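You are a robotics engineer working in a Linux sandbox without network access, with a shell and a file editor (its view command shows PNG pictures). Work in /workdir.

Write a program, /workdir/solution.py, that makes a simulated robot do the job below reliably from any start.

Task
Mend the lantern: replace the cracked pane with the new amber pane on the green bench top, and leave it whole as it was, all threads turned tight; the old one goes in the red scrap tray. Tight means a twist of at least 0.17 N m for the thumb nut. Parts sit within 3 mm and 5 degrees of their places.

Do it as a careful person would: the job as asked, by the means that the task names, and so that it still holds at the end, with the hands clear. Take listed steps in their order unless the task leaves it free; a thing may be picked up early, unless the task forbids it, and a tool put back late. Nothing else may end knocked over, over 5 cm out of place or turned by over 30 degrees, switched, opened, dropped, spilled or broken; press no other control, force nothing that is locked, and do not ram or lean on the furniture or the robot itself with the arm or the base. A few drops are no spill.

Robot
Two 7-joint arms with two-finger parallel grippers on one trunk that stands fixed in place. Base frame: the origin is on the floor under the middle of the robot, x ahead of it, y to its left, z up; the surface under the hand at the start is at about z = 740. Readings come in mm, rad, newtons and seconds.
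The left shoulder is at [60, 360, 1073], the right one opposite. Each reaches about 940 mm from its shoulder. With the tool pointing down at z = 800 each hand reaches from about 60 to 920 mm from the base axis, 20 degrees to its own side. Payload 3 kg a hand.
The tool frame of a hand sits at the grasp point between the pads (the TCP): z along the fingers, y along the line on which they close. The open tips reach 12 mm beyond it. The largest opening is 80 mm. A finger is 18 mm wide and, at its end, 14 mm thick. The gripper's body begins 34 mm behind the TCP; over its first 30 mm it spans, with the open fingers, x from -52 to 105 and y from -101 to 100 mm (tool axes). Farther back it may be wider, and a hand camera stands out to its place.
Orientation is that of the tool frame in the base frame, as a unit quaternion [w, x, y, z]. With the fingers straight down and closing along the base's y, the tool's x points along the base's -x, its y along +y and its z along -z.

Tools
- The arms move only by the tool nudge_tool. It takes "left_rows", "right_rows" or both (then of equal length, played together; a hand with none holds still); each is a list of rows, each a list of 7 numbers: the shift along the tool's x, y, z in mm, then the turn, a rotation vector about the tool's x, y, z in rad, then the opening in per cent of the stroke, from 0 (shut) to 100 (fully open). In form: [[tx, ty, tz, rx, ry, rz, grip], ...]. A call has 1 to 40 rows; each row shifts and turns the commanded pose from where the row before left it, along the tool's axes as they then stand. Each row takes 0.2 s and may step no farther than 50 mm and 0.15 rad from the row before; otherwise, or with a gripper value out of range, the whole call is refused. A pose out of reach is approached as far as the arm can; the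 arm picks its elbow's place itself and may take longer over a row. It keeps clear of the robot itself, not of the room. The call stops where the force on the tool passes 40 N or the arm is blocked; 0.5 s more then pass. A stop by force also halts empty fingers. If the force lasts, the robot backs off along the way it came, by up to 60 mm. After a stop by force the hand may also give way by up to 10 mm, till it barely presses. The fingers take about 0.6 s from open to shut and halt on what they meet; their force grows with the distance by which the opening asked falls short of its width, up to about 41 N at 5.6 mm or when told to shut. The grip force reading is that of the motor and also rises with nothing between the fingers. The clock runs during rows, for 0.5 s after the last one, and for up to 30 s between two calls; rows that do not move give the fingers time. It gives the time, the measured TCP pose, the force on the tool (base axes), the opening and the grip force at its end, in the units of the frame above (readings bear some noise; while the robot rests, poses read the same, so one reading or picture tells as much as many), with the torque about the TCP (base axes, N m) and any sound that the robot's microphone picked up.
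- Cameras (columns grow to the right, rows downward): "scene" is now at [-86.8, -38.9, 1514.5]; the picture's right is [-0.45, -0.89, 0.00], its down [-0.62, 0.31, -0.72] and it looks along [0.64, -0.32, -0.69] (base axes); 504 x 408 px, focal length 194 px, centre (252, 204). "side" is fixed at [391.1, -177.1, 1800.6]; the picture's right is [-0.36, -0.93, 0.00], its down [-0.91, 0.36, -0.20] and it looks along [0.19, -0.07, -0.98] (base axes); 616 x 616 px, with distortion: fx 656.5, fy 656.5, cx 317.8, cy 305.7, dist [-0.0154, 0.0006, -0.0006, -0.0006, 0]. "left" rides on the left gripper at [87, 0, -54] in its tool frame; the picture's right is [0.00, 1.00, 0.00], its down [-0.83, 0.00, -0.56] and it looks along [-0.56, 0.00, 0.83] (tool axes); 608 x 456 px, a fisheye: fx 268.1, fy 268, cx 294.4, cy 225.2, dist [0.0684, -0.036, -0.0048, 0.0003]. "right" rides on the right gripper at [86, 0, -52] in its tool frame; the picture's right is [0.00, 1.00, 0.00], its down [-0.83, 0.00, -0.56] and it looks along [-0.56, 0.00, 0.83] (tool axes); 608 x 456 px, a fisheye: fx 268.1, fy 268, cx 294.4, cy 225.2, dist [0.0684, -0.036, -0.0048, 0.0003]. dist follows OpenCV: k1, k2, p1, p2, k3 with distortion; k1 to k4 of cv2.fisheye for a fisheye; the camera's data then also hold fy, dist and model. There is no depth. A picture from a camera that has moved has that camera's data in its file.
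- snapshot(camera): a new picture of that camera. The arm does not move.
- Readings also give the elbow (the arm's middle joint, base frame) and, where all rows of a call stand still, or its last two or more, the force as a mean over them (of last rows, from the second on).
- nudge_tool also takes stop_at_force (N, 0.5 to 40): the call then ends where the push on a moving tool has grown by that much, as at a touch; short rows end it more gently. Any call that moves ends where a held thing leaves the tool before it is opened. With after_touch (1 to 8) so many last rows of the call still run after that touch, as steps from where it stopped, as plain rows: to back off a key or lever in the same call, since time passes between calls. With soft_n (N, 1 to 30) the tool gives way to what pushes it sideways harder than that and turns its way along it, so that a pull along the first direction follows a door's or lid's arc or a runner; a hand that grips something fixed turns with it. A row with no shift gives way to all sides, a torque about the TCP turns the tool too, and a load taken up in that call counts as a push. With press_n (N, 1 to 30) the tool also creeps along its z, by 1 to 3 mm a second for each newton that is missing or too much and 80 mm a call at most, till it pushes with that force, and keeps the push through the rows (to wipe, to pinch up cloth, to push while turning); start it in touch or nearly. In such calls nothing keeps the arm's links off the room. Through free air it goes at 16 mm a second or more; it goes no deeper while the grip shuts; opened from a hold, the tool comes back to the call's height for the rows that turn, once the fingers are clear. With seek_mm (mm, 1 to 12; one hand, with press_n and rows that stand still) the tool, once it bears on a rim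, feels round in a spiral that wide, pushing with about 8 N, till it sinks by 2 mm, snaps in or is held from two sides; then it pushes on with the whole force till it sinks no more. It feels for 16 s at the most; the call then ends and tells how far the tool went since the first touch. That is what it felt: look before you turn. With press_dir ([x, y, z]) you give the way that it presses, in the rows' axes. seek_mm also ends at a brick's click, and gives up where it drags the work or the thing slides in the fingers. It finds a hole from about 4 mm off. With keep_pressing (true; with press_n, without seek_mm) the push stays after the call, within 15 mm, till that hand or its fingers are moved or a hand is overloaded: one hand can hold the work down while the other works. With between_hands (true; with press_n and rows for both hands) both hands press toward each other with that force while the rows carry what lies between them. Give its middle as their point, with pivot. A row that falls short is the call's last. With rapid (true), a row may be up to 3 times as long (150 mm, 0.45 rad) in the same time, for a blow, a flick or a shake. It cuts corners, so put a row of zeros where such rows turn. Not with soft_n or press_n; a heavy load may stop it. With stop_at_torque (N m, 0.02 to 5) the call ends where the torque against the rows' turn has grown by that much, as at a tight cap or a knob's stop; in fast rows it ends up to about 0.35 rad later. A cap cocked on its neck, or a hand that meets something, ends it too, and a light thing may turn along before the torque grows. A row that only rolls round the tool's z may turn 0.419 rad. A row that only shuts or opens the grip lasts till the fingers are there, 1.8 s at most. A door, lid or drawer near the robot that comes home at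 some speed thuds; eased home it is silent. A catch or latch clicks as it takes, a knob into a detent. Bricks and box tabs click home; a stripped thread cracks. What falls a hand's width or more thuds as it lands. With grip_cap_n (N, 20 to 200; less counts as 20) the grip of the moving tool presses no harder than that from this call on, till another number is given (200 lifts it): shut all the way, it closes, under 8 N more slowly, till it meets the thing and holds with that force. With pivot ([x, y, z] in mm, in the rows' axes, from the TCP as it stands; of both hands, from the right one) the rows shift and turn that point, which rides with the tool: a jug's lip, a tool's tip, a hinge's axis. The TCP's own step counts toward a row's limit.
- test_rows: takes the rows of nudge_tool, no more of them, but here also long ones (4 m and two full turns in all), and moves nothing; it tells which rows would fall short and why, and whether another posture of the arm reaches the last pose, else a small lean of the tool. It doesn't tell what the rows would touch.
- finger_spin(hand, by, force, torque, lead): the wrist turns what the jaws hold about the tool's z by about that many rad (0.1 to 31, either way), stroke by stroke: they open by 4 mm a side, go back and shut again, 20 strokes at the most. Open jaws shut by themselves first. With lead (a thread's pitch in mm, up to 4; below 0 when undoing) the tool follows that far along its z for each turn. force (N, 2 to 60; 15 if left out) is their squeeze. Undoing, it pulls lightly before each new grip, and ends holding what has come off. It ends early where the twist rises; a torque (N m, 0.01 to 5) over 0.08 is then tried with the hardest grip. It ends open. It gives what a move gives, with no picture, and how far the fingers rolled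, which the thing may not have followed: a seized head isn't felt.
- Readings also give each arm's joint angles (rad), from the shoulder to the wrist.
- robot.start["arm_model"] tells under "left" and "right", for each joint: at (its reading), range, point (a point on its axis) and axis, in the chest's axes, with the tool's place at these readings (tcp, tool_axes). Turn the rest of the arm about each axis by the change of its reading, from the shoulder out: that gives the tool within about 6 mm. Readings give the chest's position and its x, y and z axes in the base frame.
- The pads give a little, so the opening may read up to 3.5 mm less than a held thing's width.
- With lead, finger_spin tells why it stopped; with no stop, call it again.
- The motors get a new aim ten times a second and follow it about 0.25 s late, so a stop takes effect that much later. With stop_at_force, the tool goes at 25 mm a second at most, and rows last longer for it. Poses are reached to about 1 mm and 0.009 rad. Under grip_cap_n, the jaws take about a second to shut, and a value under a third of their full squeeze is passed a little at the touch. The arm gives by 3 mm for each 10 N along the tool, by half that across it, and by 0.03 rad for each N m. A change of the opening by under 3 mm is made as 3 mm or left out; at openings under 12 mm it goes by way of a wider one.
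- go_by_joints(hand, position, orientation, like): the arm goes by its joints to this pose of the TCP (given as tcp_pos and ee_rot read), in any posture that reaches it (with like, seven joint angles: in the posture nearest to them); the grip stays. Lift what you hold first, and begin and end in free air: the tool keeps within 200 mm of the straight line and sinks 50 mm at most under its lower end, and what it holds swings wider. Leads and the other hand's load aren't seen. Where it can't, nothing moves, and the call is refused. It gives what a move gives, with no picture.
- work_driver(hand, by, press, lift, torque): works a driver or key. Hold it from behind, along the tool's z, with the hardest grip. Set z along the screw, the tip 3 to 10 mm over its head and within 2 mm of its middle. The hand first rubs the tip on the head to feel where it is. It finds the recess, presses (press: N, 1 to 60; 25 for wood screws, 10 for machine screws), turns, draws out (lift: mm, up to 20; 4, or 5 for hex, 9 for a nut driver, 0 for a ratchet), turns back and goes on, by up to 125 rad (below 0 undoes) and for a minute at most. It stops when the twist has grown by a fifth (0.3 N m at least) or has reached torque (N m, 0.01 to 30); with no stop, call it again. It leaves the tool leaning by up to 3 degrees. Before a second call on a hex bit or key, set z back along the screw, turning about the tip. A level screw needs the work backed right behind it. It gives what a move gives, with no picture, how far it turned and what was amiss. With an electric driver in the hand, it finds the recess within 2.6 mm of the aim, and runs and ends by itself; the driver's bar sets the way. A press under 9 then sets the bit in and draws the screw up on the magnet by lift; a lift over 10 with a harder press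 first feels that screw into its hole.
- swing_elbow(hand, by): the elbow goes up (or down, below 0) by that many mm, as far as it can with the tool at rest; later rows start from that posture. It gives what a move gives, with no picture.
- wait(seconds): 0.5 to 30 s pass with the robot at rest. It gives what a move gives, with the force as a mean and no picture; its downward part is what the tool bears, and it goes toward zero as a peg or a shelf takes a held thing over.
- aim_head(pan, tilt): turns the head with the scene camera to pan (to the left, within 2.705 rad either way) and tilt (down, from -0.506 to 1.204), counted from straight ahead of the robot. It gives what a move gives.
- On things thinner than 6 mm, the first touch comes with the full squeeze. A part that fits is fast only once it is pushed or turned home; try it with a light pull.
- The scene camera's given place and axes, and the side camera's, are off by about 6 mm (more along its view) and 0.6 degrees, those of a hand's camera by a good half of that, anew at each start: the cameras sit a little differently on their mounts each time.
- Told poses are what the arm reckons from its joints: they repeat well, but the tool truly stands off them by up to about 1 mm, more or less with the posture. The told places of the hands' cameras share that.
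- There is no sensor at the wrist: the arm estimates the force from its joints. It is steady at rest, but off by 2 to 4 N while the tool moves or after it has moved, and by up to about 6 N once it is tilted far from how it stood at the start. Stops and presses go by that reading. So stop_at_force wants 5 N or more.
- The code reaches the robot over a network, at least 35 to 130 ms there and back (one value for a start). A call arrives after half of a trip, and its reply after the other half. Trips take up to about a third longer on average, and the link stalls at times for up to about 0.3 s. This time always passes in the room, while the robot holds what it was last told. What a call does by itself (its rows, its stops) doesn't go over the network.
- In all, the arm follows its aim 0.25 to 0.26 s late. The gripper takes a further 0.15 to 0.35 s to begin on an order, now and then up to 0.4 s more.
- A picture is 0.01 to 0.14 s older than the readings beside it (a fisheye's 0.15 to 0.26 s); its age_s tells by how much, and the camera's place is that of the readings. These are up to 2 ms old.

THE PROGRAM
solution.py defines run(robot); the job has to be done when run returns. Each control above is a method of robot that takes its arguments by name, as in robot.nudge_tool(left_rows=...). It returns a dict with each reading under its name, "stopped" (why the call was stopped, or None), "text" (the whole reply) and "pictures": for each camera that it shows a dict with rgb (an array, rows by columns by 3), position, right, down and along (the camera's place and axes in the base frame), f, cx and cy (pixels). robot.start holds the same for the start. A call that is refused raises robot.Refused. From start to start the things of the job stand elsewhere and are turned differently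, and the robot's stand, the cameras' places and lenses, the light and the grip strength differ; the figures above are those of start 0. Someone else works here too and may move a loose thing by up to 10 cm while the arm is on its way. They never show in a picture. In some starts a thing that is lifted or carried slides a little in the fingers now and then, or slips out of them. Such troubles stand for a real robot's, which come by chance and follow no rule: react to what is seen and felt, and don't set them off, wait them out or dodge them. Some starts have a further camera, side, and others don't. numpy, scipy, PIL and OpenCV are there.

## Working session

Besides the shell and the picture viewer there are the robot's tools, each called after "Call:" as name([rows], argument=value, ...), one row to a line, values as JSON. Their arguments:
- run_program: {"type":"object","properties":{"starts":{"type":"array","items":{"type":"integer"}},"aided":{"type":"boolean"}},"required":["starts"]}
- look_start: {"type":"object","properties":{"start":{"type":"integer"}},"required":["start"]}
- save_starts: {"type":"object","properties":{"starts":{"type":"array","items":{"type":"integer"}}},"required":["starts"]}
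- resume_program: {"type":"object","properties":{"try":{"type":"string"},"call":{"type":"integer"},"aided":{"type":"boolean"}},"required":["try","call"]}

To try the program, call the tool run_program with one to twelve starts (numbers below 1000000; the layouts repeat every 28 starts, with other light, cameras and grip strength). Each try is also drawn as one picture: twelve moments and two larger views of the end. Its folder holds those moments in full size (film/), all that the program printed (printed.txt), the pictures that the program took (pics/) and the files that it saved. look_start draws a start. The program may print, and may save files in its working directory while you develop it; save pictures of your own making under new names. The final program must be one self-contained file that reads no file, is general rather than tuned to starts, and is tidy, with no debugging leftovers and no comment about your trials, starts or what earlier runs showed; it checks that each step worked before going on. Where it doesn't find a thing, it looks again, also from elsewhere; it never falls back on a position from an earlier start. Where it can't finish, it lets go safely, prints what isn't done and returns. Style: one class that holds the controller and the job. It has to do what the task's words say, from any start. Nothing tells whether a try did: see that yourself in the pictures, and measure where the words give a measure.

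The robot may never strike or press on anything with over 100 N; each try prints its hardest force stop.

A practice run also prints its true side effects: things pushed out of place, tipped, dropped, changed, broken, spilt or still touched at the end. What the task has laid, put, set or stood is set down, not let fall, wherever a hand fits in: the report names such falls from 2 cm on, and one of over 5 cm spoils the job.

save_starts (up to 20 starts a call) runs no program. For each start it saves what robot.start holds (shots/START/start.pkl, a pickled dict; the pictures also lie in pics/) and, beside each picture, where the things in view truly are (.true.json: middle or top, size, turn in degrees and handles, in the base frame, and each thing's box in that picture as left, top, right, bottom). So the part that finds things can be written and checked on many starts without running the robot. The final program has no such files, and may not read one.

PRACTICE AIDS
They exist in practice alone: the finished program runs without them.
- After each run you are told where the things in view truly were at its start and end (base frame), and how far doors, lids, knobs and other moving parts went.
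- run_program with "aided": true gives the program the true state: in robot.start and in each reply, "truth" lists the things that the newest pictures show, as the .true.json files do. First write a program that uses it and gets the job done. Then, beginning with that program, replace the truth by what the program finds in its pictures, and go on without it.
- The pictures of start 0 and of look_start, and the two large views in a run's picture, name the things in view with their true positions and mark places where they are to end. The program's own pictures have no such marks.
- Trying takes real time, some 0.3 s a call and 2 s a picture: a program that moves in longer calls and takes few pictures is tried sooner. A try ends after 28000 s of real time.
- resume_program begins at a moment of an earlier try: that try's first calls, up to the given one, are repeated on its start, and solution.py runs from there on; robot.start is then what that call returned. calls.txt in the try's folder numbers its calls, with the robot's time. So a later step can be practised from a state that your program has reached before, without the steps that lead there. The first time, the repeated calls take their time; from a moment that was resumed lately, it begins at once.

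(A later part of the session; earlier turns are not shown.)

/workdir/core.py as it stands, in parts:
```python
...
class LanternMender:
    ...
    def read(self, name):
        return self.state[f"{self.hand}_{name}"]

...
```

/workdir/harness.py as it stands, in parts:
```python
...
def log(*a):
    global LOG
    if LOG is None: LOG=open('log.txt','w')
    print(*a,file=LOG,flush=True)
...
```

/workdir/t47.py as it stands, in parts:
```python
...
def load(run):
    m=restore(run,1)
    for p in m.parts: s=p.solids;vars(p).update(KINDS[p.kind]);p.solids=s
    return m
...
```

```bash
cd /workdir && cat src/e_job.py
```

```text
    def best_of(self, options, margin=2.5):
        """The key of the option whose tool poses are all in reach, with most room and least strain."""
        options = [(key, poses) for key, poses in options if all(map(self.reaches, poses))]
        rooms = self.rooms([T for _, poses in options for T in poses])
        ranked = []
        for key, poses in options:
            room = min([next(rooms) for _ in poses])
            strain = max(3 * abs(self.attitude(T)[1]) + 40 * lean_of(T) + 0.5 * max(0, self.stretch(T) - 690) for T in poses)
            if room > margin:
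                ranked.append((strain - min(room, 20) + 0.01 * len(ranked), key, poses))
        ranked.sort(key=lambda entry: entry[0])
        return next((key for _, key, poses in ranked[:12] if all(map(self.can_follow, poses))), None)

    def carry_pose(self, T, period, margin=2.5, lie=np.eye(4)):
        """The tool's pose that has the held part at T, or turned from there by some periods."""
        poses = [turned @ lie @ inverse(self.hold) for turned in turned_by(T, period)]
        return self.best_of([(tool, [tool, raised(tool, 60)]) for tool in poses], margin)

    # ------------------------------------------------------------------------------ looking

    def view_of(self, picture):
        hidden_by = [thing(PALM + fingers(self.read("gripper_width")), self.tool())]
        if self.held:
            hidden_by.append(thing(self.held.solids, self.tool() @ self.hold))
        return make_view(picture, self.mount, hidden_by)

    def look(self):
        return self.view_of(self.robot.snapshot(camera=self.hand)["pictures"][self.hand])

    def tour(self, places):
        """The views from those of the places to which there is a way, one by one."""
        for route in filter(None, map(self.route, places)):
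            self.follow(route)
            yield self.look()

    def guesses(self, item, views, around, radius):
        """Where these views may show the item upright, around a point at the height of its foot."""
        first = -item.period / 2 + (0 if item.T is None else yaw_of(item.T))
        places = search(views, item.marks, around, radius, first + np.arange(0, item.period, 0.1), self.things(but=item))
        return [T for score, T in places if score > 0.6 * places[0][0] > 0.12]

    def is_twin(self, item, T):
        """Whether what looks like the item at T is the other nut."""
        return any(gap(T, self.where(nut)) < 15 for nut in self.nuts if nut is not item and item.solids is NUT)

    def best_fit(self, item, views, guesses):
        """The best of the fits that begin at these poses, leaving out those onto a twin of the item."""
        fits = [fit(thing(item.solids, T), views, self.things(but=item)) for T in guesses]
        return max((found for found in fits if found.count > 15 and not self.is_twin(item, found.T)),
                   key=lambda found: found.share * found.count, default=Record(share=0.0, count=0))

    def pick_out(self, item, views, around, radius):
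        """Give the item the pose in which these views show it. False if they don't."""
        found = self.best_fit(item, views, self.guesses(item, views, around, radius))
        if found.share > 0.35:
            item.T = found.T
        return found.share > 0.35

    def lookouts(self, place, height):
        """Poses at this height, or higher if need be, from which the camera sees a place from each side."""
        aside = (170, -170) if self.held and self.held.kind in ("roof", "frame") else (0, 100, -100)
        for roll in (0, 1.4, -1.5, -2.9):
            above = tool_down((*place[:2], BENCH + height), self.yaw_for(place, roll))
            poses = [above @ pose((back, across, -up)) for up in (0, 60, 120) for back in (30, 120) for across in aside]
            yield from self.usable(poses, width=self.opening)[:1]

    def find(self, item, last):
        """Look for a thing that is no longer at the place last: all round there, and then farther off."""
        for around in (last, *(last + 250 * heading(yaw) for yaw in QUARTERS)):
            views, foot = list(self.tour(self.lookouts(around, 300))), np.array([*around[:2], BENCH])
            if views and (self.track_down(item, views, foot) if item.kind in KINDS else self.pick_out(item, views, foot, 330)):
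                return
        raise RuntimeError(f"{item.name} can't be found")

    def track_down(self, part, views, around):
        """Have a close look at what may be a stray part in these views. True once its pose is known."""
        part.solids, part.T = KINDS[part.kind]["solids"], None
        found = fit(self.lantern, views, self.things(but=self.lantern), reaches=(12, 8, 5, 3, 2, 2))
        if found.share > 0.4:  # the part may have knocked it aside
            self.lantern.T = found.T
        for place in sightings(views, part.solids, [self.bench, *self.things()], around):
            close = list(self.tour(self.lookouts(place, place[2] - BENCH + 80 + size_of(part.solids) / 2)))
            if len(close) > 1 and self.make_out(part, close, place):
                return True
        return False

    def sits_in_place(self, part, views, least=0.4):
        """Whether these views show the part's edges where they are due when it sits in the lantern."""
        return fit(thing(part.solids, self.lantern.T @ part.home), views, self.things(), SNUG, (3, 2, 2)).share > least

    def make_out(self, part, views, place):
        """Give a part that may have come to rest in any way the pose in which these views show it."""
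        others, (points, weights) = self.things(), probes(part.solids)
        guesses = tumbled_poses(views, part.solids, [self.bench, *others], place)
        fits = [fit(thing(part.solids, T), views, others, LOOSE) for guess in guesses for T in (guess, guess @ part.mimic)]
        votes = tally(views, part.solids, [self.bench, *others], np.array([carry_points(found.T, points) for found in fits]))
        likely = [(vote + found.share + hole_evidence(views, thing(part.solids, found.T), part.holes, others), found)
                  for vote, found in zip(votes @ weights, fits)
                  if vote > 0.3 and found.share > max(0.25, 1.2 - vote) and not self.is_twin(part, found.T)]
        best = max(likely, key=lambda entry: entry[0], default=(0, None))[1]
        part.seated = part.kind != "nut" and self.sits_in_place(part, views, 0.4 if part.kind == "pane" or not best else 0.8 * best.share)
        if best and not part.seated:
            part.T = max(best.T, best.T @ part.flip, key=lambda T: T[2, 2])
            part.fallen = part.kind == "pane" or not self.parked(part)
            if self.parked(part):
                part.T = at_height(levelled(part.T), BENCH)
        self.assemble()
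        return part.seated or part.T is not None

    def locate(self, item, view=None):
        """Fix a thing's pose from where the hand is. True if it was still about where it had been."""
        last, views = item.T, [view or self.look()]
        found = fit(item, views, self.things(but=item))
        if found.share < 0.55:
            elsewhere = self.best_fit(item, views, self.guesses(item, views, last[:3, 3], 120))
            found = max(found, elsewhere, key=lambda other: other.share)
        if found.share < 0.4 or found.count < 25:
            self.find(item, last[:3, 3])
            return False
        item.T = found.T
        return gap(item.T, last) < 6 and abs(turn_between(item.T, last)[2]) < 0.1

    def check_hold(self, view):
        """See how the part sits in the fingers: as it was grasped, unless it has clearly slid down."""
        tool, bare = self.tool(), Record(**{**vars(view), "hidden_by": view.hidden_by[:1]})
        part = view.hidden_by[1]
        if self.held.kind == "pane":  # it is seen edge-on, which tells too little
            return
        stiff = self.held.kind != "nut"
        found = fit(part, [bare], self.things(), (1.5, 0.3, 0.5, *np.multiply(stiff, (0.008, 0.01, 0.02))), (5, 3, 2, 2), tool)
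        slid = max((fit(thing(part.solids, raised(part.T, -by)), [bare], self.things(),
                        (2, 0.3, 2, *np.multiply(stiff, (0.03, 0.05, 0.02))), (8, 5, 3, 2, 2), tool)
                    for by in (0, 4, 8, 12)), key=lambda other: other.share)
        found = slid if slid.share > found.share + 0.15 else found
        if found.share > 0.35:
            part.T, self.hold = found.T, inverse(tool) @ found.T

    def tray_holds_pane(self):
        """Whether a good part of a pane shows on the floor of the tray."""
        floor = carry_points(self.tray.T, level_grid(9 * UP, 18, CELL))
        if any((plan_view(view, "amber", floor, [self.tray]) > 0).sum() * CELL ** 2 > 0.4 * 93 * PANE_TOP
               for view in self.tour(self.lookouts(self.tray.T[:3, 3], 200))):
            self.fixtures.append(thing(SCRAP, self.tray.T))
            return True
        return False

    # ------------------------------------------------------------------------- taking stock

    def spot_lantern(self, lookout):
        """Seek the lantern with both hands' cameras, and take the nearer arm for the job.
        lookout is where the hands go for it, as (x, y to their own side, roll), if anywhere."""
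        seen, self.mount = [], np.eye(4)
        for hand in ("left", "right"):
            self.use(hand)
            if lookout:
                place = np.array([lookout[0], -self.side * lookout[1], BENCH + 410])
                self.move(at_height(self.aim, place[2]))
                self.move(tool_down(place, self.yaw_for(place, lookout[2])), rest=4)
            around = np.array([self.aim[0, 3] + 100, self.aim[1, 3], BENCH])
            seen += search([self.look()], self.lantern.marks, around, 400, HALF_ROUND, step=4, count=1)
        score, T = max(seen, key=lambda entry: entry[0])
        if score < 0.4:
            return False
        self.lantern.T = T
        idle, busy = ("right", "left") if T[1, 3] > 0 else ("left", "right")
        for hand in (idle, busy):
            self.use(hand)
            self.opening = 80.0
            self.move(at_height(self.aim, BENCH + 400))
            if hand == idle:
                self.move(tool_down((300, -430 * self.side, BENCH + 410), np.pi))
        return True

    def survey_bench(self):
        """Look over the bench from high up and fix the lantern roughly. Gives the views, if that works."""
        middle, views = self.lantern.T[:3, 3], []
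        for roll, shift in ((0, (90, -200)), (0, (90, 200)), (0, (30, 0)), (-2.9, (0, 0))):
            self.move(tool_down(middle + 370 * UP, self.yaw_for(middle, roll)) @ pose((*shift, 0)), rest=4)
            views.append(self.look())
        # The last two views are from opposite sides, so a camera that sits askew errs in opposite ways.
        A, B = (search([view], self.lantern.marks, middle, 150, HALF_ROUND, count=1)[0][1] for view in views[2:])
        between = upright(*(A[:3, 3] + B[:3, 3]) / 2, yaw_of(A))
        found = fit(thing(self.lantern.solids, between), views[2:], reaches=(8, 5, 3, 3), mount_play=MOUNT_PLAY)
        if found.share < 0.5:
            return None
        self.lantern.T, self.mount = found.T, found.mount
        self.map_bench(remounted(views, self.mount))
        return views

    def map_bench(self, views):
        """Note where the views show bare bench, the wall that rises from its back edge, and the leaflet."""
        self.cells = level_grid(self.lantern.T[:3, 3], 150, CELL)
        seen = np.max([plan_view(view, "bench", self.cells) for view in views], 0) > 0.5
        self.bare = cv2.morphologyEx(seen.astype(np.uint8), cv2.MORPH_CLOSE, np.ones((3, 3)))
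        inner = self.cells[cv2.erode(self.bare, np.ones((7, 7))) > 0]
        middle, sides, angle = cv2.minAreaRect(inner[:, :2].astype(np.float32))
        back = heading(np.radians(angle) + np.pi / 2 * (sides[0] > sides[1]))
        back *= np.sign(back[:2] @ middle)
        depth, length = np.sort(sides) / 2 + 3 * CELL
        self.bench = thing([solid("bench", (-length, length), (-depth, depth), (-30, 0))],
                           upright(*middle, BENCH, bearing(back) - np.pi / 2))
        self.fixtures = [thing(ROOM_WALL, self.bench.T @ pose((0, depth, 0)))]
        around, facing = self.lantern.T[:3, 3], yaw_of(self.bench.T)
        for radius, play, step in ((400, 1.0, 4), (20, 0.08, 2)):
            yaws = facing + play * np.linspace(-1, 1, 11 + int(30 * play))
            (score, T), = search(views[:4], leaflet_marks(), around, radius, yaws, [self.lantern], step, 1)
            around, facing = T[:3, 3], yaw_of(T)
        if score > 0.4:
            self.fixtures += [thing(BOARD, T @ board) for board in BOARDS]

    def side_lookouts(self):
        """For each pane a pose, if there is one, from which the camera sees it from outside."""
        middle, places = self.lantern.T[:3, 3], []
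        for pane in self.panes:
            outward = bearing(self.where(pane)[:3, 3] - middle)
            poses = [tool_down(middle + 170 * UP + far * heading(outward + aside), outward + turn) @ pose((-87, 0, 0))
                     for far in (217, 185, 155) for aside in (0, 0.4, -0.4) for turn in (0, 0.45, -0.45, 0.9, -0.9)]
            places += self.usable(poses, width=self.opening)[:1]
        return places

    def calibrate(self):
        """Look at the lantern from all round, which also tells how the camera sits on the hand.
        Gives the views, if they all agree."""
        middle = self.lantern.T[:3, 3]
        above = [tool_down(middle + height * UP, self.yaw_for(middle, roll))
                 for height, roll in ((280, -3.0), (200, -2.9), (200, -1.5), (200, 1.3))]
        places = self.usable(above, width=self.opening) + self.side_lookouts()
        views = list(self.tour(sorted(places, key=lambda T: self.attitude(T)[1])))
        if len(views) < 4:
            return None
        found = fit(self.lantern, views, reaches=(12, 8, 8, 5, 3, 2, 2), mount_play=MOUNT_PLAY)
        self.lantern.T, self.mount = found.T, found.mount
        views = remounted(views, self.mount)
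        shares = [fit(self.lantern, [view], play=(0.1, 0.1, 0, 0, 0, 0), reaches=(2,)).share for view in views]
        return views if min(shares) > 0.35 else None

    def spot_crack(self, views):
        """Take as the old pane the one that shows pale lines, or else the only one that can't be seen."""
        shares = np.array([max(crack_share(view, self.where(pane), [self.lantern]) for view in views)
                           for pane in self.panes])
        second, most = np.sort(shares)[-2:]
        if most > 0.08 and most > 2 * second:
            self.old_pane = self.panes[shares.argmax()]
        elif most < 0.06 and (shares < 0).sum() == 1:
            self.old_pane = self.panes[shares.argmin()]
        else:
            return False
        self.old_pane.name, self.new_pane.home = "the cracked pane", self.old_pane.home
        return True

    def pick_out_around(self, item, views, height):
        """Find a thing on the bench near the lantern; if these views don't show it, in new ones."""
        around = self.lantern.T[:3, 3] + height * UP
        if self.pick_out(item, views, around, 450):
            return
        for yaw in np.arange(0, 2 * np.pi, np.pi / 3):
            views = list(self.tour(self.lookouts(around + 200 * heading(yaw), 360)))
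            if views and self.pick_out(item, views, around + 200 * heading(yaw), 300):
                return
        raise RuntimeError(f"{item.name} can't be found")

    def take_stock(self):
        for lookout in (None, (450, 150, 0), (550, 350, 0), (450, 150, -2.9)):
            high = self.spot_lantern(lookout) and self.survey_bench()
            close = high and self.calibrate()
            if close and self.spot_crack(close):
                break
        else:
            raise RuntimeError("the lantern and its cracked pane can't be made out")
        high = remounted(high, self.mount)
        self.map_bench(high + close)
        self.pick_out_around(self.tray, high, 0)
        self.pick_out_around(self.new_pane, high, 8)
        self.rack.T, self.lantern.period = self.new_pane.T, np.pi / 2  # no thing is ever turned round far
        self.plan_parking()
```

```bash
cd /workdir && cat harness.py rs.sh probe.py stub.py sm2.py lg.sh; ls
```

```text
"""dev harness: logging + checkpoints around core.LanternMender"""
import sys,os,pickle,time,json,traceback,builtins
sys.path.insert(0,'/workdir')
import numpy as np, core
from core import *
np.set_printoptions(suppress=True,precision=2,linewidth=250)
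LOG=None;QUIET=[];SHARES=[];STEP=[0]
def log(*a):
    global LOG
    if LOG is None: LOG=open('log.txt','w')
    print(*a,file=LOG,flush=True)
class Proxy:
    def __init__(s,r,n0=0):
        s.r=r;s.n=n0;s.t=r.start.get('time_s',0);s.start=r.start;s.Refused=r.Refused;s.truth=r.start.get('truth',[]);s.m=None;s.snaps=0;s.verbose=True
    def heldlog(s):
        m=s.m;T=m.tool()@m.hold;h={'nut':11,'roof':24,'frame':7,'pane':43.5}[m.held.kind];c=carry_points(T,(0,0,h))
        t=min([t for t in s.truth if m.held.kind in t['name']] or [None],key=lambda t:t and np.linalg.norm(np.array(t['centre'])-c))
        if t:
            d=(np.array(t['centre'])-c)
            if np.linalg.norm(d)>3.5: log('    HELD off',d,'tilt',t['tilt'],round(np.degrees(tilt_of(T))))
    def __getattr__(s,name):
        f=getattr(s.r,name)
        def g(**k):
            o=f(**k);s.n+=1;s.t=o.get('time_s',s.t)
            if name=='snapshot': s.snaps+=1;s.truth=o.get('truth',[]);s.m and s.m.held and s.heldlog();log(f'  #{s.n} snap',*[f"[{t['name']} {t['centre']} yaw{t['yaw']} tilt{t['tilt']}]" for t in s.truth if t.get('tilt',0)>2 and not(s.m and s.m.held and s.m.held.kind in t['name'])])
            else:
                h=s.m.hand if s.m else 'right'
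                extra=[l.replace('the force on the tool changed by as much as was asked','force').replace('; the commanded pose','|').split('|')[0].replace('stopped in ','').replace(' (right hand)','').replace(' (left hand)','')[:150] for l in o['text'].split('\n') if l and not l.startswith(('left','right','time_s','chest','head'))]
                rows=k.get(h+'_rows',[])
                opt={a:b for a,b in k.items() if not a.endswith('_rows')}
                if h+'_tcp_pos' in o: log(f"  #{s.n} [{s.t:.0f}] {name if name!='nudge_tool' else len(rows)} {opt or ''} p{o[h+'_tcp_pos']} F{o[h+'_contact_force']} Mz{o[h+'_moment'][2]} w{o[h+'_gripper_width']} q7 {o[h+'_joint angles'][6]}",*extra)
            return o
        return g
def fmt(T): return f"({T[0,3]:.1f},{T[1,3]:.1f},{T[2,3]:.1f} yaw{np.degrees(yaw_of(T)):.1f} tilt{np.degrees(np.arccos(min(1,abs(T[2,2])))):.1f})"
def install(m,P):
    f0=core.fit;BUSY=[0];mv=core.make_view;REC=open('fits.pkl','wb')
    def make_view(*a,**k):
        v=mv(*a,**k);v.k=P.snaps;v.n=P.n;return v
    core.make_view=make_view
    def fit(item,views,*a,**k):
        if BUSY[0]:
            r=f0(item,views,*a,**k);SHARES.append(r.share);return r
        if k.get('reaches')==(6,2): 
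            r=f0(item,views,*a,**k);QUIET.append(f'{r.count}/{r.share:.2f}');return r
        rec=dict(item=thing(item.solids,item.T),views=[dict(k=v.k,n=v.n,mount=inverse(v.told)@v.T,hidden_by=v.hidden_by) for v in views],a=a,k=k,truth=P.truth,hand=m.hand)
        r=f0(item,views,*a,**k);rec['r']=r;pickle.dump(rec,REC);REC.flush();c=carry_points(r.T,np.mean([np.min([s.middle-s.half for s in item.solids[:1]],0),np.max([s.middle+s.half for s in item.solids[:1]],0)],0))
        T=[t for t in P.truth if 'centre' in t];tt=''
        want={id(NUT):'nut',id(ROOF):'roof',id(FRAME):'frame',id(TRAY):'tray'}.get(id(item.solids),'pane' if item.solids[0] is PANE[0] else 'white lantern')
        T=[t for t in T if want in t['name']]
        if T:
            t=min(T,key=lambda t:np.linalg.norm(np.array(t['centre'])-c))
            top=carry_points(r.T,[0,0,t['size'][2]/2]);tt=f" err{top-np.array(t['centre'])} {np.degrees(wrapped(yaw_of(r.T)-np.radians(t['yaw']),np.pi/2)):.1f} tilt{t['tilt']}"
        log(f"    fit {want} {len(views)}v share {r.share:.2f} n{r.count} {fmt(r.T)} moved{r.T[:3,3]-item.T[:3,3]}{tt}")
        return r
    core.fit=fit
    s0=core.search
    def search(*a,**k):
        r=s0(*a,**k);log('    search',a[1][0][0],*[f'{s:.2f}@{T[0,3]:.0f},{T[1,3]:.0f},{T[2,3]:.0f}/{np.degrees(yaw_of(T)):.0f}' for s,T in r]);return r
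    core.search=search
    p0=core.pane_shift
    def ps(v,T):
        r=p0(v,T);t=min([t for t in P.truth if t['name']=='amber pane'] or [dict(centre=[0,0,0])],key=lambda t:np.linalg.norm(np.array(t['centre'])-T[:3,3]));log('    pane_shift',r,'true',carry_points(inverse(T),t['centre']));return r
    core.pane_shift=ps
    c0=core.crack_share
    def crack(*a):
        r=c0(*a)
        if r>=0: log("    crack",fmt(a[1]),round(r,3))
        return r
    core.crack_share=crack
    b0=LanternMender.best_fit
    def best_fit(self,item,views,guesses,**k):
        BUSY[0]=len(guesses)>3;r=b0(self,item,views,guesses,**k)
        if BUSY[0]: log('    best of',len(guesses),f'{len(views)}v',f'{r.share:.2f}',r.count,r.count and fmt(r.T),r.count and r.T[:3,2],[(t['centre'],t['yaw'],t['tilt']) for t in P.truth if getattr(item,'kind','?') in t['name']])
        BUSY[0]=0;return r
    LanternMender.best_fit=best_fit
    SEE=open('see.pkl','wb')
    def meta(views): return [dict(k=v.k,n=v.n,mount=inverse(v.told)@v.T,hidden_by=v.hidden_by) for v in views]
    def mine(kind): return [(t['centre'],t['yaw'],t['tilt']) for t in P.truth if kind in t['name'] and 'centre' in t and not (kind=='pane' and t['centre'][2]==795 and t['tilt']==0)]
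    g0=core.sightings
    def sightings(views,solids,things,around):
        r=g0(views,solids,things,around);log('    sightings',len(views),np.round(r).tolist())
        pickle.dump(dict(what='sight',views=meta(views),solids=solids,things=things,around=around,truth=P.truth,r=r),SEE);SEE.flush();return r
    core.sightings=sightings
    o0=LanternMender.make_out;t0=core.tally;LAST=[0,[]]
    def tally(*a):
        LAST[0]=t0(*a);return LAST[0]
    core.tally=tally
    def make_out(self,part,views,place):
        rec=dict(what='make',views=meta(views),solids=part.solids,things=[thing(t.solids,t.T) for t in (self.bench,*self.things())],place=place,truth=P.truth,kind=part.kind)
        BUSY[0]=1;SHARES.clear();r=o0(self,part,views,place);BUSY[0]=0;rec['T']=part.T;pickle.dump(rec,SEE);SEE.flush()
        h={'nut':11,'roof':24,'frame':7,'pane':43.5}[part.kind]
        log('    MADE',part.kind,len(views),r and f'{carry_points(self.where(part),(0,0,h)).round(1).tolist()} yaw{np.degrees(yaw_of(self.where(part))):.0f} tilt{np.degrees(tilt_of(self.where(part))):.0f} seated{int(part.seated)}','best',max([(round(float(v+s),2),round(float(v),2)) for v,s in zip(LAST[0]@probes(part.solids)[1],SHARES)]),'TRUE',mine(part.kind));return r
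    LanternMender.make_out=make_out
    i0=LanternMender.sits_in_place
    def sits_in_place(self,part,views,least=.4):
        f=f0(thing(part.solids,self.lantern.T@part.home),views,self.things(),SNUG,(3,2,2));log(f'    SITS {part.kind} {len(views)}v {f.share:.2f} n{f.count}');b=BUSY[0];BUSY[0]=1;r=i0(self,part,views,least);BUSY[0]=b;return r
    LanternMender.sits_in_place=sits_in_place
    a0=LanternMender.awkward_grasp
    def awkward_grasp(self,part):
        t=time.process_time();G=a0(self,part);T=self.where(part)@G;log(f'    awkward tip{lean_of(G):.2f} lean{lean_of(T):.2f} cam{T[2,0]:.2f} G{G[:3,3]} stretch{self.stretch(T):.0f} cpu{time.process_time()-t:.1f}');return G
    LanternMender.awkward_grasp=awkward_grasp
    for name in 'find take lift let_go park regrasp seat lower lay_in_tray unscrew screw_down dragged stroke_range comes_off check_hold calibrate'.split()+EXTRA:
        def wrap(name,f):
            def g(self,*a,**k):
                name=='dragged' or log(f' > {name}',*[getattr(x,'name','') for x in a]);r=f(self,*a,**k)
                if name=='check_hold': log('    hold',self.hold[:3,3],Rotation.from_matrix(self.hold[:3,:3]@np.diag([1,-1,-1])).as_rotvec().round(3).tolist())
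                elif name=='dragged': log(f' < dragged {r:.3f}',*QUIET[:6],[t['yaw'] for t in P.truth if t['name']=='white lantern']);QUIET.clear()
                elif r is not None and name!='calibrate': log(f' < {name}',r)
                return r
            return g
        if hasattr(LanternMender,name): setattr(LanternMender,name,wrap(name,getattr(LanternMender,name)))
EXTRA=['recover','set_right','give_up','tray_holds_pane']
def run(robot,resume=None,until=None,before=None):
    first=0
    if resume:
        ck=pickle.load(open(resume,'rb'));P=Proxy(robot,ck['n']);P.start=ck['start']
        m=LanternMender.__new__(LanternMender);m.__dict__.update(ck['vars']);m.robot=P;first=ck['step']
        for p in m.parts:
            s=p.solids;vars(p).update(KINDS[p.kind]);p.solids=PANE+RACK if len(s)>len(p.solids) else p.solids
    else:
        P=Proxy(robot);m=LanternMender(P)
    P.m=m;install(m,P)
    if before: before(m)
    all_steps=m.steps;t0=time.time()
    def steps():
        out=[]
        for k,(name,f) in enumerate(all_steps()):
            if k<first or (until is not None and k>until): continue
            def g(k=k,name=name,f=f):
                STEP[0]=k;log(f'== step {k} {name} call {P.n} t {P.t:.0f} real {time.time()-t0:.0f} cpu {time.process_time():.0f}')
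                v={a:b for a,b in vars(m).items() if a!='robot' and not callable(b)}
                pickle.dump(dict(vars=v,n=P.n,step=k,start={a:b for a,b in P.start.items() if a!='pictures'}),open(f'ck{k}.pkl','wb'))
                try: f()
                except BaseException as e:
                    log('EXC',repr(e),*[f.name for f in traceback.extract_tb(e.__traceback__) if f.name not in('g','<lambda>')]);raise
            out.append((name,g))
        return out
    m.steps=steps
    m.mend()
    log(f'== end call {P.n} t {P.t:.0f} real {time.time()-t0:.0f} cpu {time.process_time():.0f}')

def forced(chances,seed=0,times=(0.5,6)):
    """before-hook: open the fingers at a random moment after the first lift-off of a step"""
    def before(m):
        rng=np.random.default_rng(int(abs(m.robot.start['right_tcp_pos'][0])*100+abs(m.robot.start['left_tcp_pos'][1])*7)+seed)
        due=[None];done=set();p0=m.play;l0=m.lift;P=m.robot
        def lift():
            key=(id(m.held),STEP[0])
            if key not in done:
                done.add(key)
                if rng.random()<chances.get(STEP[0],chances.get(m.held.kind,0)): due[0]=P.t+rng.uniform(*times)
            l0()
        def play(poses,openings=None,**k):
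            if due[0] is not None and (not m.held or k): due[0]=None
            if due[0] is not None:
                n=max(0,int((due[0]-P.t)/0.2)-1)
                if n<min(len(poses),36):
                    due[0]=None;part,m.held=m.held,None;poses=(poses+poses[-1:]*3)[:n+3]
                    p0(poses,[0]*n+[part.width+10]*3);m.held=part;m.opening=0;log('  FORCED drop',part.kind,fmt(m.tool()))
                    raise Astray(part,'forced')
            return p0(poses,openings,**k)
        m.play=play;m.lift=lift
    return before
#!/bin/bash
# rs.sh run ck until [before-expr]
printf 'import sys;sys.path.insert(0,"/workdir")\nimport harness\nfrom harness import *\ndef run(robot):\n    harness.run(robot,resume="/workdir/runs/%s/ck%s.pkl",until=%s,before=%s)\n' $1 $2 $3 "${4:-None}" > /workdir/solution.py
grep "== step $2 " /workdir/runs/$1/log.txt | tail -1
import sys;sys.path.insert(0,"/workdir")
import harness,twist
def run(robot):
    harness.run(robot,before=twist.probe(()))
import sys;sys.path.insert(0,"/workdir")
import harness
def run(robot):
    harness.run(robot)
import subprocess,sys,re
o=subprocess.run(['python','sm.py',sys.argv[1],'60'],capture_output=True,text=True).stdout
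for l in o.split('\n'):
    p=[x for x in l.split(' | ') if not re.match(r'(9|10)#\d+:off',x) and not re.match(r'[fr]0\.[6-9]|T0\.\d+ L',x)]
    if l: print(' | '.join(p)[:int(sys.argv[2]) if len(sys.argv)>2 else 400])
#!/bin/bash
# lg.sh run_start from_step [to_step]
awk -v a="== step $2 " -v b="== step ${3:-99} " 'index($0,a){p=1} index($0,b){p=0} p' runs/$1/log.txt | sed "s/ \[cracked pane [^]]*\] [^]]*\]//" | grep -v '^  File\|^    [a-z_. =]*(\|^ *[~^]*$\|^Traceback\|^    try' | sed "s/{'stop_at_force': 6}/SF/; s/yaw//; s/ tilt0.0//; s/ tilt0$//" | cut -c1-${W:-200}
__pycache__
build.sh
core.py
dev.py
drop.py
dv.py
e1.py
e10.py
e11.py
e12.py
e13.py
e14.py
e15.py
e16.py
e17.py
e18.py
e19.py
e2.py
e20.py
e21.py
e22.py
e23.py
e24.py
e25.py
e26.py
e3.py
e4.py
e5.py
e6.py
e7.py
e8.py
e9.py
ed.py
fallback_044.py
fits.py
harness.py
layouts.py
lg.sh
mont.py
mv.py
my
pics
probe.py
pv.py
rs.sh
runs
see.py
shots
show.py
sm.py
sm2.py
solution.py
src
src_035
src_055
start0
stub.py
summ.py
t1.py
t10.py
t11.py
t12.py
t13.py
t14.py
t15.py
t16.py
t17.py
t18.py
t19.py
t2.py
t20.py
t21.py
t22.py
t23.py
t24.py
t3.py
t30.py
t31.py
t32.py
t33.py
t34.py
t35.py
t36.py
t37.py
t38.py
t39.py
t4.py
t40.py
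t41.py
t42.py
t43.py
t44.py
t45.py
t46.py
t47.py
t5.py
t6.py
t7.py
t8.py
t9.py
tq.py
tq2.py
tq3.py
tw.py
tw2.py
twist.py
xlib.py
xp.py
```

```bash
cd /workdir && W=230 ./lg.sh 060_start149 6 7 | head -70; ls runs/060_start149; sed -n 145,172p runs/060_start149/calls.txt | cut -c1-200
```

```text
== step 6 put in the new pane call 149 t 355 real 410 cpu 31
 > take the new pane
    awkward tip0.55 lean0.55 cam0.52 G[-33.   0.  77.] stretch708 cpu0.6
  #152 [364] 34  p[830.3, -23.6, 855.4] F[-1.2, 0.2, -0.5] Mz0.13 w21.6 q7 -3.285
  #153 snap
    fit pane 1v share 0.65 n104 (867.0,-61.1,748.0 -45.1) moved[ 1.28 -0.76  0.  ] err[ 1.03 -1.07  0.5 ] -0.1
  #154 [366] 2  p[834.0, -28.1, 847.3] F[-0.7, 0.4, 0.4] Mz0.13 w21.6 q7 -3.288
  #155 [367] 6 SF p[843.5, -37.5, 824.9] F[-0.4, -0.1, 0.5] Mz0.13 w21.6 q7 -3.349
  #156 [369] 1  p[843.5, -37.4, 824.9] F[-0.5, 0.1, 0.7] Mz0.13 w4.4 q7 -3.349
 > lift
  #157 [370] 5  p[843.7, -38.0, 860.7] F[0.9, 0.8, 0.4] Mz0.08 w4.4 q7 -3.327
 > regrasp
  #159 [378] 25  p[516.1, 263.6, 847.1] F[1.0, -0.2, -0.6] Mz0.1 w4.4 q7 -2.395
  #160 snap
 > check_hold 
    hold [-11.5   -0.    83.01] [0.0, -0.55, 0.0]
  #161 [380] 5 SF p[516.2, 263.6, 824.8] F[0.7, 0.1, -0.7] Mz0.18 w4.4 q7 -2.346
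  #162 [382] 7 SF p[516.0, 264.0, 817.3] F[1.5, 0.7, 0.3] Mz0.09 w4.4 q7 -2.33 row 6: force
  #163 [383] 3 SF p[516.0, 264.0, 817.2] F[1.5, -0.1, 0.6] Mz0.08 w4.4 q7 -2.327 row 3: force
  #164 [384] 1  p[516.0, 264.0, 817.2] F[0.9, 0.0, -0.5] Mz0.08 w12.4 q7 -2.327
  #165 [386] 7  p[529.4, 264.2, 817.8] F[0.0, 0.1, 0.2] Mz0.06 w12.4 q7 -2.587
  #166 [388] 4  p[529.4, 264.2, 817.6] F[0.0, 0.1, 0.2] Mz0.06 w4.4 q7 -2.585
    HELD off [ 7.86 -0.28 -0.76] tilt 0 18
  #167 snap
    pane_shift -3.25 true [ 7.96 -0.3  42.59]
 > lift
  #168 [389] 5  p[519.0, 264.2, 851.2] F[-0.5, -0.7, 0.9] Mz0.09 w4.4 q7 -2.66
 > seat
  #169 [396] 27  p[569.6, 5.8, 989.9] F[0.8, 0.0, -0.6] Mz-0.07 w4.4 q7 0.094
EXC RuntimeError("the arm can't get to where it has to go") put_on seat travel
 > give_up
 > lay_in_tray
  #172 [401] 21  p[760.7, -153.4, 848.6] F[0.7, 0.6, 0.2] Mz0.15 w4.4 q7 -1.82
    HELD off [ 5.29 10.3  -0.77] tilt 41 38
  #173 snap
    fit tray 1v share 0.37 n140 (778.9,-169.6,740.0 -45.0) moved[ 1.04 -1.15  0.  ] err[0.86 0.36 0.5 ] -0.0
    search red 0.59@778,-168,740/-43 0.37@755,-163,740/-135 0.32@800,-188,740/-43
    fit tray 1v share 0.36 n138 (778.9,-169.6,740.0 -45.0) moved[ 1.05 -1.15  0.  ] err[0.86 0.35 0.5 ] -0.0
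    fit tray 1v share 0.31 n128 (751.9,-161.0,740.0 -135.1) moved[-3.46  2.49  0.  ] err[-26.14   9.     0.5 ] -0.1
 > find the scrap tray 
  #174 [408] 26  p[681.4, -96.6, 1040.3] F[0.4, 0.2, -1.4] Mz0.05 w4.4 q7 -0.236
    HELD off [-9.53  7.08 -0.61] tilt 18 0
  #175 snap
  #176 [412] 15  p[622.4, -179.0, 1039.5] F[0.6, 0.5, -1.1] Mz0.01 w4.4 q7 1.312
    HELD off [-8.22 -7.98 -0.82] tilt 18 0
  #177 snap
    search red 0.68@775,-168,740/-43 0.41@753,-148,740/-43 0.41@798,-188,740/-43
    fit tray 2v share 0.60 n606 (777.9,-170.9,740.0 -44.9) moved[ 2.59 -2.38  0.  ] err[-0.09 -0.88  0.5 ] 0.1
    fit tray 2v share 0.40 n342 (756.3,-149.2,740.0 -45.7) moved[ 3.46 -0.75  0.  ] err[-21.73  20.76   0.5 ] -0.7
  #180 [420] 30  p[760.6, -156.8, 849.5] F[1.2, 0.9, -1.4] Mz0.19 w4.4 q7 -1.838
    HELD off [ 5.44  9.7  -0.64] tilt 41 38
  #181 snap
    fit tray 1v share 0.51 n197 (776.7,-171.4,740.0 -45.3) moved[-1.18 -0.56  0.  ] err[-1.27 -1.43  0.5 ] -0.3
    search red 0.59@778,-168,740/-43 0.38@755,-163,740/-135 0.32@800,-188,740/-43
    fit tray 1v share 0.36 n140 (778.7,-169.8,740.0 -45.0) moved[ 0.81 -1.44  0.  ] err[0.72 0.18 0.5 ] -0.0
    fit tray 1v share 0.23 n74 (753.0,-162.2,740.0 -135.0) moved[-2.36  1.21  0.  ] err[-24.95   7.84   0.5 ] 0.0
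  #182 [423] 7 SF p[760.9, -156.8, 823.3] F[0.9, 0.5, -0.3] Mz0.16 w4.4 q7 -1.852 row 7: force
  #183 [425] 2 SF p[759.4, -158.3, 822.5] F[1.5, -0.3, 2.1] Mz0.04 w4.4 q7 -1.834 row 2: force
  #184 [426] 9 SF p[760.5, -157.1, 822.4] F[0.8, 0.9, 2.3] Mz0.05 w4.4 q7 -1.861 row 4: force
  #185 [427] 1  p[760.5, -157.1, 823.1] F[0.2, 1.0, 2.1] Mz0.17 w4.4 q7 -1.857
  #186 [428] 1  p[760.3, -157.1, 822.9] F[-0.8, 1.1, -1.2] Mz0.11 w12.4 q7 -1.854
  #187 [429] 1  p[760.4, -157.2, 823.0] F[-0.8, 1.1, -1.0] Mz0.11 w24.4 q7 -1.854
  #188 [430] 1  p[760.4, -157.2, 823.0] F[-0.7, 1.0, -1.0] Mz0.1 w40.4 q7 -1.855
  #189 [432] 1  p[760.4, -157.1, 823.0] F[-0.8, 1.0, -0.9] Mz0.11 w60.4 q7 -1.855
  #190 [433] 1  p[760.4, -157.2, 823.0] F[-0.8, 1.1, -1.1] Mz0.1 w80.0 q7 -1.855
  #191 [434] 3  p[755.4, -155.2, 819.3] F[2.5, 0.2, -0.3] Mz0.05 w80.0 q7 -1.901
  #192 [436] 5  p[745.1, -148.4, 818.8] F[-0.3, 0.4, -0.1] Mz0.21 w80.0 q7 -1.96
  #193 [438] 8  p[745.4, -148.7, 879.5] F[1.4, 1.2, 0.9] Mz0.01 w80.0 q7 -1.951
  #194 [440] 2 {'stop_at_force': 10} p[746.1, -148.4, 919.0] F[0.0, 0.6, -0.4] Mz0.08 w80.0 q7 -1.934
  #195 [447] 31  p[353.2, 329.4, 1127.4] F[-0.6, 0.2, -0.8] Mz0.05 w80.0 q7 -0.471
calls.txt
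ck0.pkl
ck1.pkl
ck2.pkl
ck3.pkl
ck4.pkl
ck5.pkl
ck6.pkl
film
film.png
fits.pkl
log.txt
pics
printed.txt
see.pkl
solution.py
145 345.8 s nudge_tool
146 347.4 s nudge_tool
147 349.6 s nudge_tool
148 355.1 s nudge_tool
149 355.2 s snapshot
150 356.1 s test_rows
151 356.2 s test_rows
152 364.2 s nudge_tool
153 364.4 s snapshot
154 365.5 s nudge_tool
155 367.3 s nudge_tool
156 368.7 s nudge_tool
157 370.4 s nudge_tool
158 371.0 s test_rows
159 378.3 s nudge_tool
160 378.4 s snapshot
161 380.1 s nudge_tool
162 382.0 s nudge_tool
163 383.2 s nudge_tool
164 384.3 s nudge_tool
165 385.8 s nudge_tool
166 387.6 s nudge_tool
167 387.7 s snapshot
168 389.4 s nudge_tool
169 395.7 s nudge_tool
170 396.1 s test_rows
171 396.2 s test_rows
172 401.4 s nudge_tool
```

```bash
cd /workdir && sed -i "s|q7 {o\[h+'_joint angles'\]\[6\]}\"|q7 {o[h+'_joint angles'][6]} Q{[round(q,2) for q in o[h+'_joint angles'][:6]]} E{[round(q) for q in o[h+'_elbow']]}\"|" harness.py && grep -n "q7" harness.py | cut -c1-320; python - <<'E'
import re
s=open('/workdir/harness.py').read()
s=s.replace("""                if h+'_tcp_pos' in o: log(""","""                if name=='test_rows': log(f'  #{s.n} test',o['text'][:200].replace('\\n',' '))
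                if h+'_tcp_pos' in o and name!='test_rows': log(""")
open('/workdir/harness.py','w').write(s)
E
./rs.sh 060_start149 6 6
```

```text
31:                if h+'_tcp_pos' in o: log(f"  #{s.n} [{s.t:.0f}] {name if name!='nudge_tool' else len(rows)} {opt or ''} p{o[h+'_tcp_pos']} F{o[h+'_contact_force']} Mz{o[h+'_moment'][2]} w{o[h+'_gripper_width']} q7 {o[h+'_joint angles'][6]} Q{[round(q,2) for q in o[h+'_joint angles'][:6]]} E{[round(q) for q in o[h+'
== step 6 put in the new pane call 149 t 355 real 410 cpu 31
```

Call:
resume_program(try="060_start149", call=149, aided=true)

```text
start 149: the program ran to its end; ended at 428 s after 38 calls; force stops 0; side effects: none; picture: runs/061_start149/film.png
truly, at the start (base frame, mm): white lantern middle [669.0, 48.0, 807.0], turned -33.0 degrees; amber pane middle [698.0, 91.0, 795.0], turned -33.0 degrees; amber pane middle [626.0, 76.0, 795.0], turned 57.0 degrees; amber pane middle [866.0, -60.0, 791.0], turned -45.0 degrees; lantern frame middle [669.0, 48.0, 847.0], turned -33.0 degrees; lantern roof middle [669.0, 48.0, 878.0], turned -33.0 degrees; thumb nut middle [597.0, 33.0, 871.0], turned -33.0 degrees; thumb nut middle [741.0, 63.0, 871.0], turned -33.0 degrees; cracked pane middle [641.0, 4.0, 795.0], turned -33.0 degrees; red scrap tray top [778.0, -170.0, 744.0], turned -45.0 degrees; leaflet middle [670.0, 388.0, 885.0], turned -48.0 degrees; red scrap tray middle [778.0, -170.0, 752.0], turned -45.0 degrees
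truly, at the end (base frame, mm): white lantern middle [670.0, 48.0, 807.0], turned -33.0 degrees; amber pane middle [698.0, 92.0, 795.0], turned -33.0 degrees; amber pane middle [626.0, 76.0, 795.0], turned 57.0 degrees; amber pane middle [714.0, 20.0, 795.0], turned 57.0 degrees; amber pane middle [799.0, -172.0, 751.0], turned 58.0 degrees; lantern frame middle [373.0, 232.0, 747.0], turned -30.0 degrees; lantern roof middle [517.0, 135.0, 764.0], turned -30.0 degrees; thumb nut middle [629.0, 216.0, 751.0], turned -151.0 degrees; thumb nut middle [516.0, -9.0, 751.0], turned 131.0 degrees; cracked pane middle [784.0, -172.0, 746.0], turned -120.0 degrees; red scrap tray top [778.0, -170.0, 744.0], turned -45.0 degrees; light switch rocker middle [520.0, 662.0, 1193.0], turned to 7.0 degrees (shut -7.0, open 7.0); leaflet middle [670.0, 388.0, 885.0], turned -48.0 degrees
truly, parts that move: light switch rocker turns from -7 (shut) to 7 (open) degrees: 7 at the start, 7 to 7 on the way, 7 at the end
Stopped: the arm can't get to where it has to go. Not done: put in the new pane.
The arm stays where it is: the arm can't get to where it has to go.
```

```bash
cd /workdir && W=260 ./lg.sh 061_start149 6 7 | grep -v 'snap\|fit\|search' | head -40; python - <<'E'
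import pickle
ck=pickle.load(open('/workdir/runs/060_start149/ck6.pkl','rb')) if 0 else None
E
python - <<'E'
import sys;sys.path.insert(0,'/workdir')
import pickle,core,json
ck=pickle.load(open('/workdir/runs/060_start149/ck6.pkl','rb'))
print(json.dumps(ck['start']['arm_model']['left'])[:1800]); print(ck['vars']['state']['left_joint angles'],ck['vars']['state']['left_elbow'])
E
```

```text
== step 6 put in the new pane call 149 t 355 real 0 cpu 1
 > take the new pane
  #150 test every row is in reach
  #151 test every row is in reach
    awkward tip0.55 lean0.55 cam0.52 G[-33.   0.  77.] stretch708 cpu0.5
  #152 [364] 34  p[829.7, -23.5, 855.4] F[-1.0, 0.6, 0.0] Mz0.15 w21.6 q7 -3.278 Q[0.04, 1.25, 0.69, 1.04, -0.67, 0.54] E[377, 294, 1113]
  #154 [365] 2  p[833.5, -28.1, 847.4] F[0.0, 1.8, 0.4] Mz0.0 w21.6 q7 -3.293 Q[0.07, 1.28, 0.69, 0.98, -0.67, 0.55] E[377, 286, 1101]
  #155 [367] 6 SF p[842.9, -37.7, 824.5] F[0.7, 0.4, 0.6] Mz0.11 w21.6 q7 -3.344 Q[0.15, 1.41, 0.69, 0.78, -0.64, 0.6] E[371, 261, 1062]
  #156 [368] 1  p[843.0, -37.7, 824.6] F[0.8, 0.5, 0.9] Mz0.1 w4.4 q7 -3.344 Q[0.15, 1.41, 0.69, 0.78, -0.64, 0.6] E[371, 261, 1062]
 > lift
  #157 [370] 5  p[843.7, -38.2, 861.0] F[0.4, 0.3, 0.1] Mz0.12 w4.4 q7 -3.323 Q[0.12, 1.33, 0.69, 0.84, -0.64, 0.62] E[373, 268, 1087]
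 > regrasp
  #158 test every row is in reach
  #159 [378] 25  p[516.2, 262.3, 847.7] F[1.8, 0.3, -0.6] Mz0.23 w4.4 q7 -2.386 Q[-2.02, -0.43, 2.2, 2.75, -0.42, -0.45] E[197, 230, 1339]
 > check_hold 
    hold [-11.38  -0.    82.7 ] [0.0, -0.55, 0.0]
  #161 [380] 5 SF p[515.9, 263.1, 825.2] F[0.7, -1.0, 0.3] Mz0.25 w4.4 q7 -2.337 Q[-2.08, -0.53, 2.27, 2.72, -0.42, -0.52] E[215, 211, 1319]
  #162 [382] 7 SF p[516.1, 263.2, 816.8] F[0.9, -0.9, 0.6] Mz0.19 w4.4 q7 -2.318 Q[-2.09, -0.57, 2.29, 2.71, -0.43, -0.54] E[222, 204, 1310] row 7: force
  #163 [383] 3 SF p[515.6, 263.3, 816.8] F[0.8, -0.4, 0.1] Mz0.18 w4.4 q7 -2.316 Q[-2.09, -0.57, 2.28, 2.71, -0.43, -0.55] E[222, 204, 1310] row 3: force
  #164 [385] 1  p[515.6, 263.3, 816.8] F[1.0, -0.8, -0.9] Mz0.19 w12.4 q7 -2.32 Q[-2.1, -0.57, 2.29, 2.71, -0.44, -0.55] E[222, 204, 1310]
  #165 [386] 7  p[530.1, 263.9, 817.6] F[0.5, 0.4, -0.1] Mz0.07 w12.4 q7 -2.527 Q[-2.73, -0.32, 2.87, 2.6, -0.45, -0.08] E[230, 311, 1348]
  #166 [388] 4  p[530.2, 264.0, 817.5] F[0.5, 0.5, -0.1] Mz0.07 w4.4 q7 -2.525 Q[-2.73, -0.32, 2.87, 2.6, -0.45, -0.08] E[230, 310, 1348]
    HELD off [7.2  0.   0.38] tilt 0 17
    pane_shift -4.75 true [ 7.61  0.   43.72]
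 > lift
  #168 [390] 5  p[519.3, 263.5, 852.0] F[0.7, 0.4, -1.6] Mz0.08 w4.4 q7 -2.651 Q[-2.66, -0.19, 2.83, 2.67, -0.3, -0.01] E[192, 319, 1369]
 > seat
  #169 [396] 27  p[566.8, 7.8, 990.0] F[1.1, -0.9, -0.3] Mz0.11 w4.4 q7 0.093 Q[-1.79, -0.26, 2.4, 2.12, -0.01, 0.58] E[145, 234, 1362]
EXC RuntimeError("the arm can't get to where it has to go") put_on seat travel
 > give_up
 > lay_in_tray
  #170 test every row is in reach
  #171 test every row is in reach
  #172 [402] 21  p[761.1, -152.4, 848.5] F[0.5, 0.9, -1.3] Mz0.14 w4.4 q7 -1.862 Q[-2.12, -1.26, 2.52, 1.04, 0.91, 0.38] E[268, 111, 1105]
    HELD off [ 6.64 10.41 -0.81] tilt 41 38
  #174 [405] 7 SF p[762.9, -154.6, 823.1] F[0.9, 1.3, 0.6] Mz0.08 w4.4 q7 -1.841 Q[-2.14, -1.33, 2.53, 0.98, 0.91, 0.37] E[274, 114, 1083] row 7: force
  #175 [406] 2 SF p[762.1, -154.9, 821.7] F[-0.6, 0.7, 5.3] Mz0.17 w4.4 q7 -1.845 Q[-2.14, -1.33, 2.53, 0.98, 0.91, 0.35] E[273, 113, 1082]
  #176 [407] 7 SF p[762.5, -154.6, 821.4] F[0.6, 0.4, 2.6] Mz0.06 w4.4 q7 -1.843 Q[-2.13, -1.34, 2.52, 0.98, 0.91, 0.35] E[273, 113, 1081] row 5: force
  #177 [408] 1  p[762.4, -154.0, 822.1] F[-0.3, 0.6, 2.7] Mz0.01 w4.4 q7 -1.857 Q[-2.14, -1.33, 2.53, 0.98, 0.91, 0.36] E[274, 113, 1083]
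  #178 [409] 1  p[762.2, -154.1, 820.6] F[-0.3, 0.4, 0.0] Mz0.12 w12.4 q7 -1.84 Q[-2.14, -1.33, 2.52, 0.98, 0.91, 0.37] E[274, 113, 1082]
{"at": [0.04747, -0.02583, 0.00663, 2.10679, 0.00017, 1.06046, 0.05428], "range": [[-2.86234, 2.86234], [-1.72788, 1.72788], [-2.86234, 2.86234], [0.10472, 3.03687], [-2.86234, 2.86234], [-0.57596, 3.12414], [-3.64774, 2.07694]], "point": [[60.0, 360.0, 0.0], [60.0, 360.0, 0.0], [51.9, 360.4, 315.9], [134.2, 355.9, 318.0], [509.1, 335.7, 202.5], [509.1, 335.7, 202.5], [596.9, 330.9, 95.5]], "axis": [[0.0, 0.0, -1.0], [0.0474, 0.9989, 0.0], [0.0258, -0.0012, -0.9997], [0.054, 0.9985, 0.0002], [-0.8714, 0.0471, 0.4883], [0.0539, 0.9985, 0.0], [-0.0002, 0.0, 1.0]], "slides": [false, false, false, false, false, false, false], "tcp": [597.0, 330.9, -4.5], "tool_axes": [[-1.0, -0.0002, -0.0002], [-0.0002, 1.0, 0.0], [0.0002, 0.0, -1.0]]}
[0.553, 0.892, 0.138, 1.047, -0.108, 1.216, 0.044] [307.0, 194.0, 1208.0]
```

```bash
cd /workdir && cat twist.py tq2.py; python - <<'E'
import glob,re,numpy as np
out=[]
for f in sorted(glob.glob('runs/0[56]*_start*/log.txt')):
    last=None
    for l in open(f):
        if l.startswith(' > screw_down'): last=None
        m=re.match(r' < dragged (\S+) .*\[(\S+)\]$',l)
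        if m:
            r=np.degrees(float(m[1]));y=float(m[2])
            if last is not None: out.append((r,last-y,f.split('/')[1]))
            last=y
e=np.array([a-b for a,b,_ in out]);print(len(e),np.percentile(e,[0,1,10,50,90,99,100]).round(1))
print([(round(a,1),b,c) for a,b,c in out if abs(a-b)>1.6])
print(np.percentile([a for a,b,c in out if b==0],[0,1,50,99,100]).round(1))
E
```

```text
import sys;sys.path.insert(0,"/workdir")
import harness
from harness import *
def probe(extra=((10,6),(18,6),(18,6))):
  def before(m):
    P=m.robot;p0=m.press_round;s0=m.screw_down
    def state(tag):
        o=P.r.snapshot(camera=m.hand);P.n+=1;P.snaps+=1;T=o['truth'];c=m.tool()[:3,3]
        n=min([t for t in T if 'nut' in t['name']],key=lambda t:np.linalg.norm(t['centre']-c));L=[t for t in T if t['name']=='white lantern'][0]
        log(f"@ {tag} hand {np.degrees(m.yaw(m.tool())):.0f} nut {n['yaw']:.0f} lan {L['yaw']:.0f} rel {(n['yaw']-L['yaw'])%360:.0f} nz {n['centre'][2]:.0f} z {c[2]:.1f} Mz {m.read('moment')[2]} Fz {m.read('contact_force')[2]}")
    def press_round(angle,**k):
        r=p0(angle,**k)
        if angle<.11: state('pull')
        return r
    def screw_down():
        place=at_height(m.tool()@m.hold,BENCH+SEAT['nut']+NUT_GRIP)[:3,3];low,high=m.stroke_range(place)
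        state('start');s0();log('@ EXIT')
        for f,n in extra:
            m.grip_anew(place,high);state('regrip')
            for _ in range(n):
                y=m.yaw(m.aim);m.play(m.rolling(m.aim[:3,3],y,y-PULL),press_n=f);state(f'P{f}')
    m.press_round=press_round;m.screw_down=screw_down
  return before
import glob,re,sys,numpy as np
allp=[]
for f in sorted(sum([glob.glob(f'runs/{r}_*/log.txt') for r in sys.argv[1:]],[])):
    t=open(f).read()
    for b in t.split('@ start')[1:]:
        b='@ start'+b.split('> let_go')[0]
        R=[(m[0],*map(float,m[1:])) for m in re.findall(r'@ (\w+) hand (\S+) nut (\S+) lan (\S+) rel (\S+) nz \S+ z (\S+) Mz (\S+)',b)]
        idle=np.median([float(x) for x in re.findall(r"stop_at_torque': 0.4.*?Mz(\S+)",b)] or 0)
        w=lambda r:(R[0][4]-r[4]+180)%360-180
        P=[r for r in R if r[0]=='pull'];X=[r for r in R if r[0]=='P18']
        d=[float(x) for x in re.findall(r'< dragged (\S+)',b)]
        print(f.split('/')[1][9:],'D' if d and d[-1]>.04 else 'S',len(P),'drift',int(P[0][3]-R[0][3]),'drag',int(P[-1][3]-P[0][3]),'w',*[f'{w(r):.0f}' for r in P[-3:]],'Mz',*[f'{(r[6]-idle)*100:.0f}' for r in P[-4:]])
        allp+=[(w(r),r[6]-idle,w(r)-w(q)) for q,r in zip(P,P[1:])]
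A=np.array(allp)
for lo in range(-30,90,6):
    s=A[(A[:,0]>=lo)&(A[:,0]<lo+6)]
    if len(s): print(lo,len(s),s[:,1].mean().round(2),s[:,1].std().round(2),'adv',s[:,2].mean().round(1))
1964 [-4.7 -1.  -0.3  0.   0.3  0.6  3.7]
[(np.float64(-1.7), 3.0, '053_start108'), (np.float64(-0.6), 1.0, '055_start118'), (np.float64(0.0), 4.0, '056_start134'), (np.float64(3.7), 0.0, '056_start134')]
[-1.4 -0.5  0.1  0.6  3.7]
```

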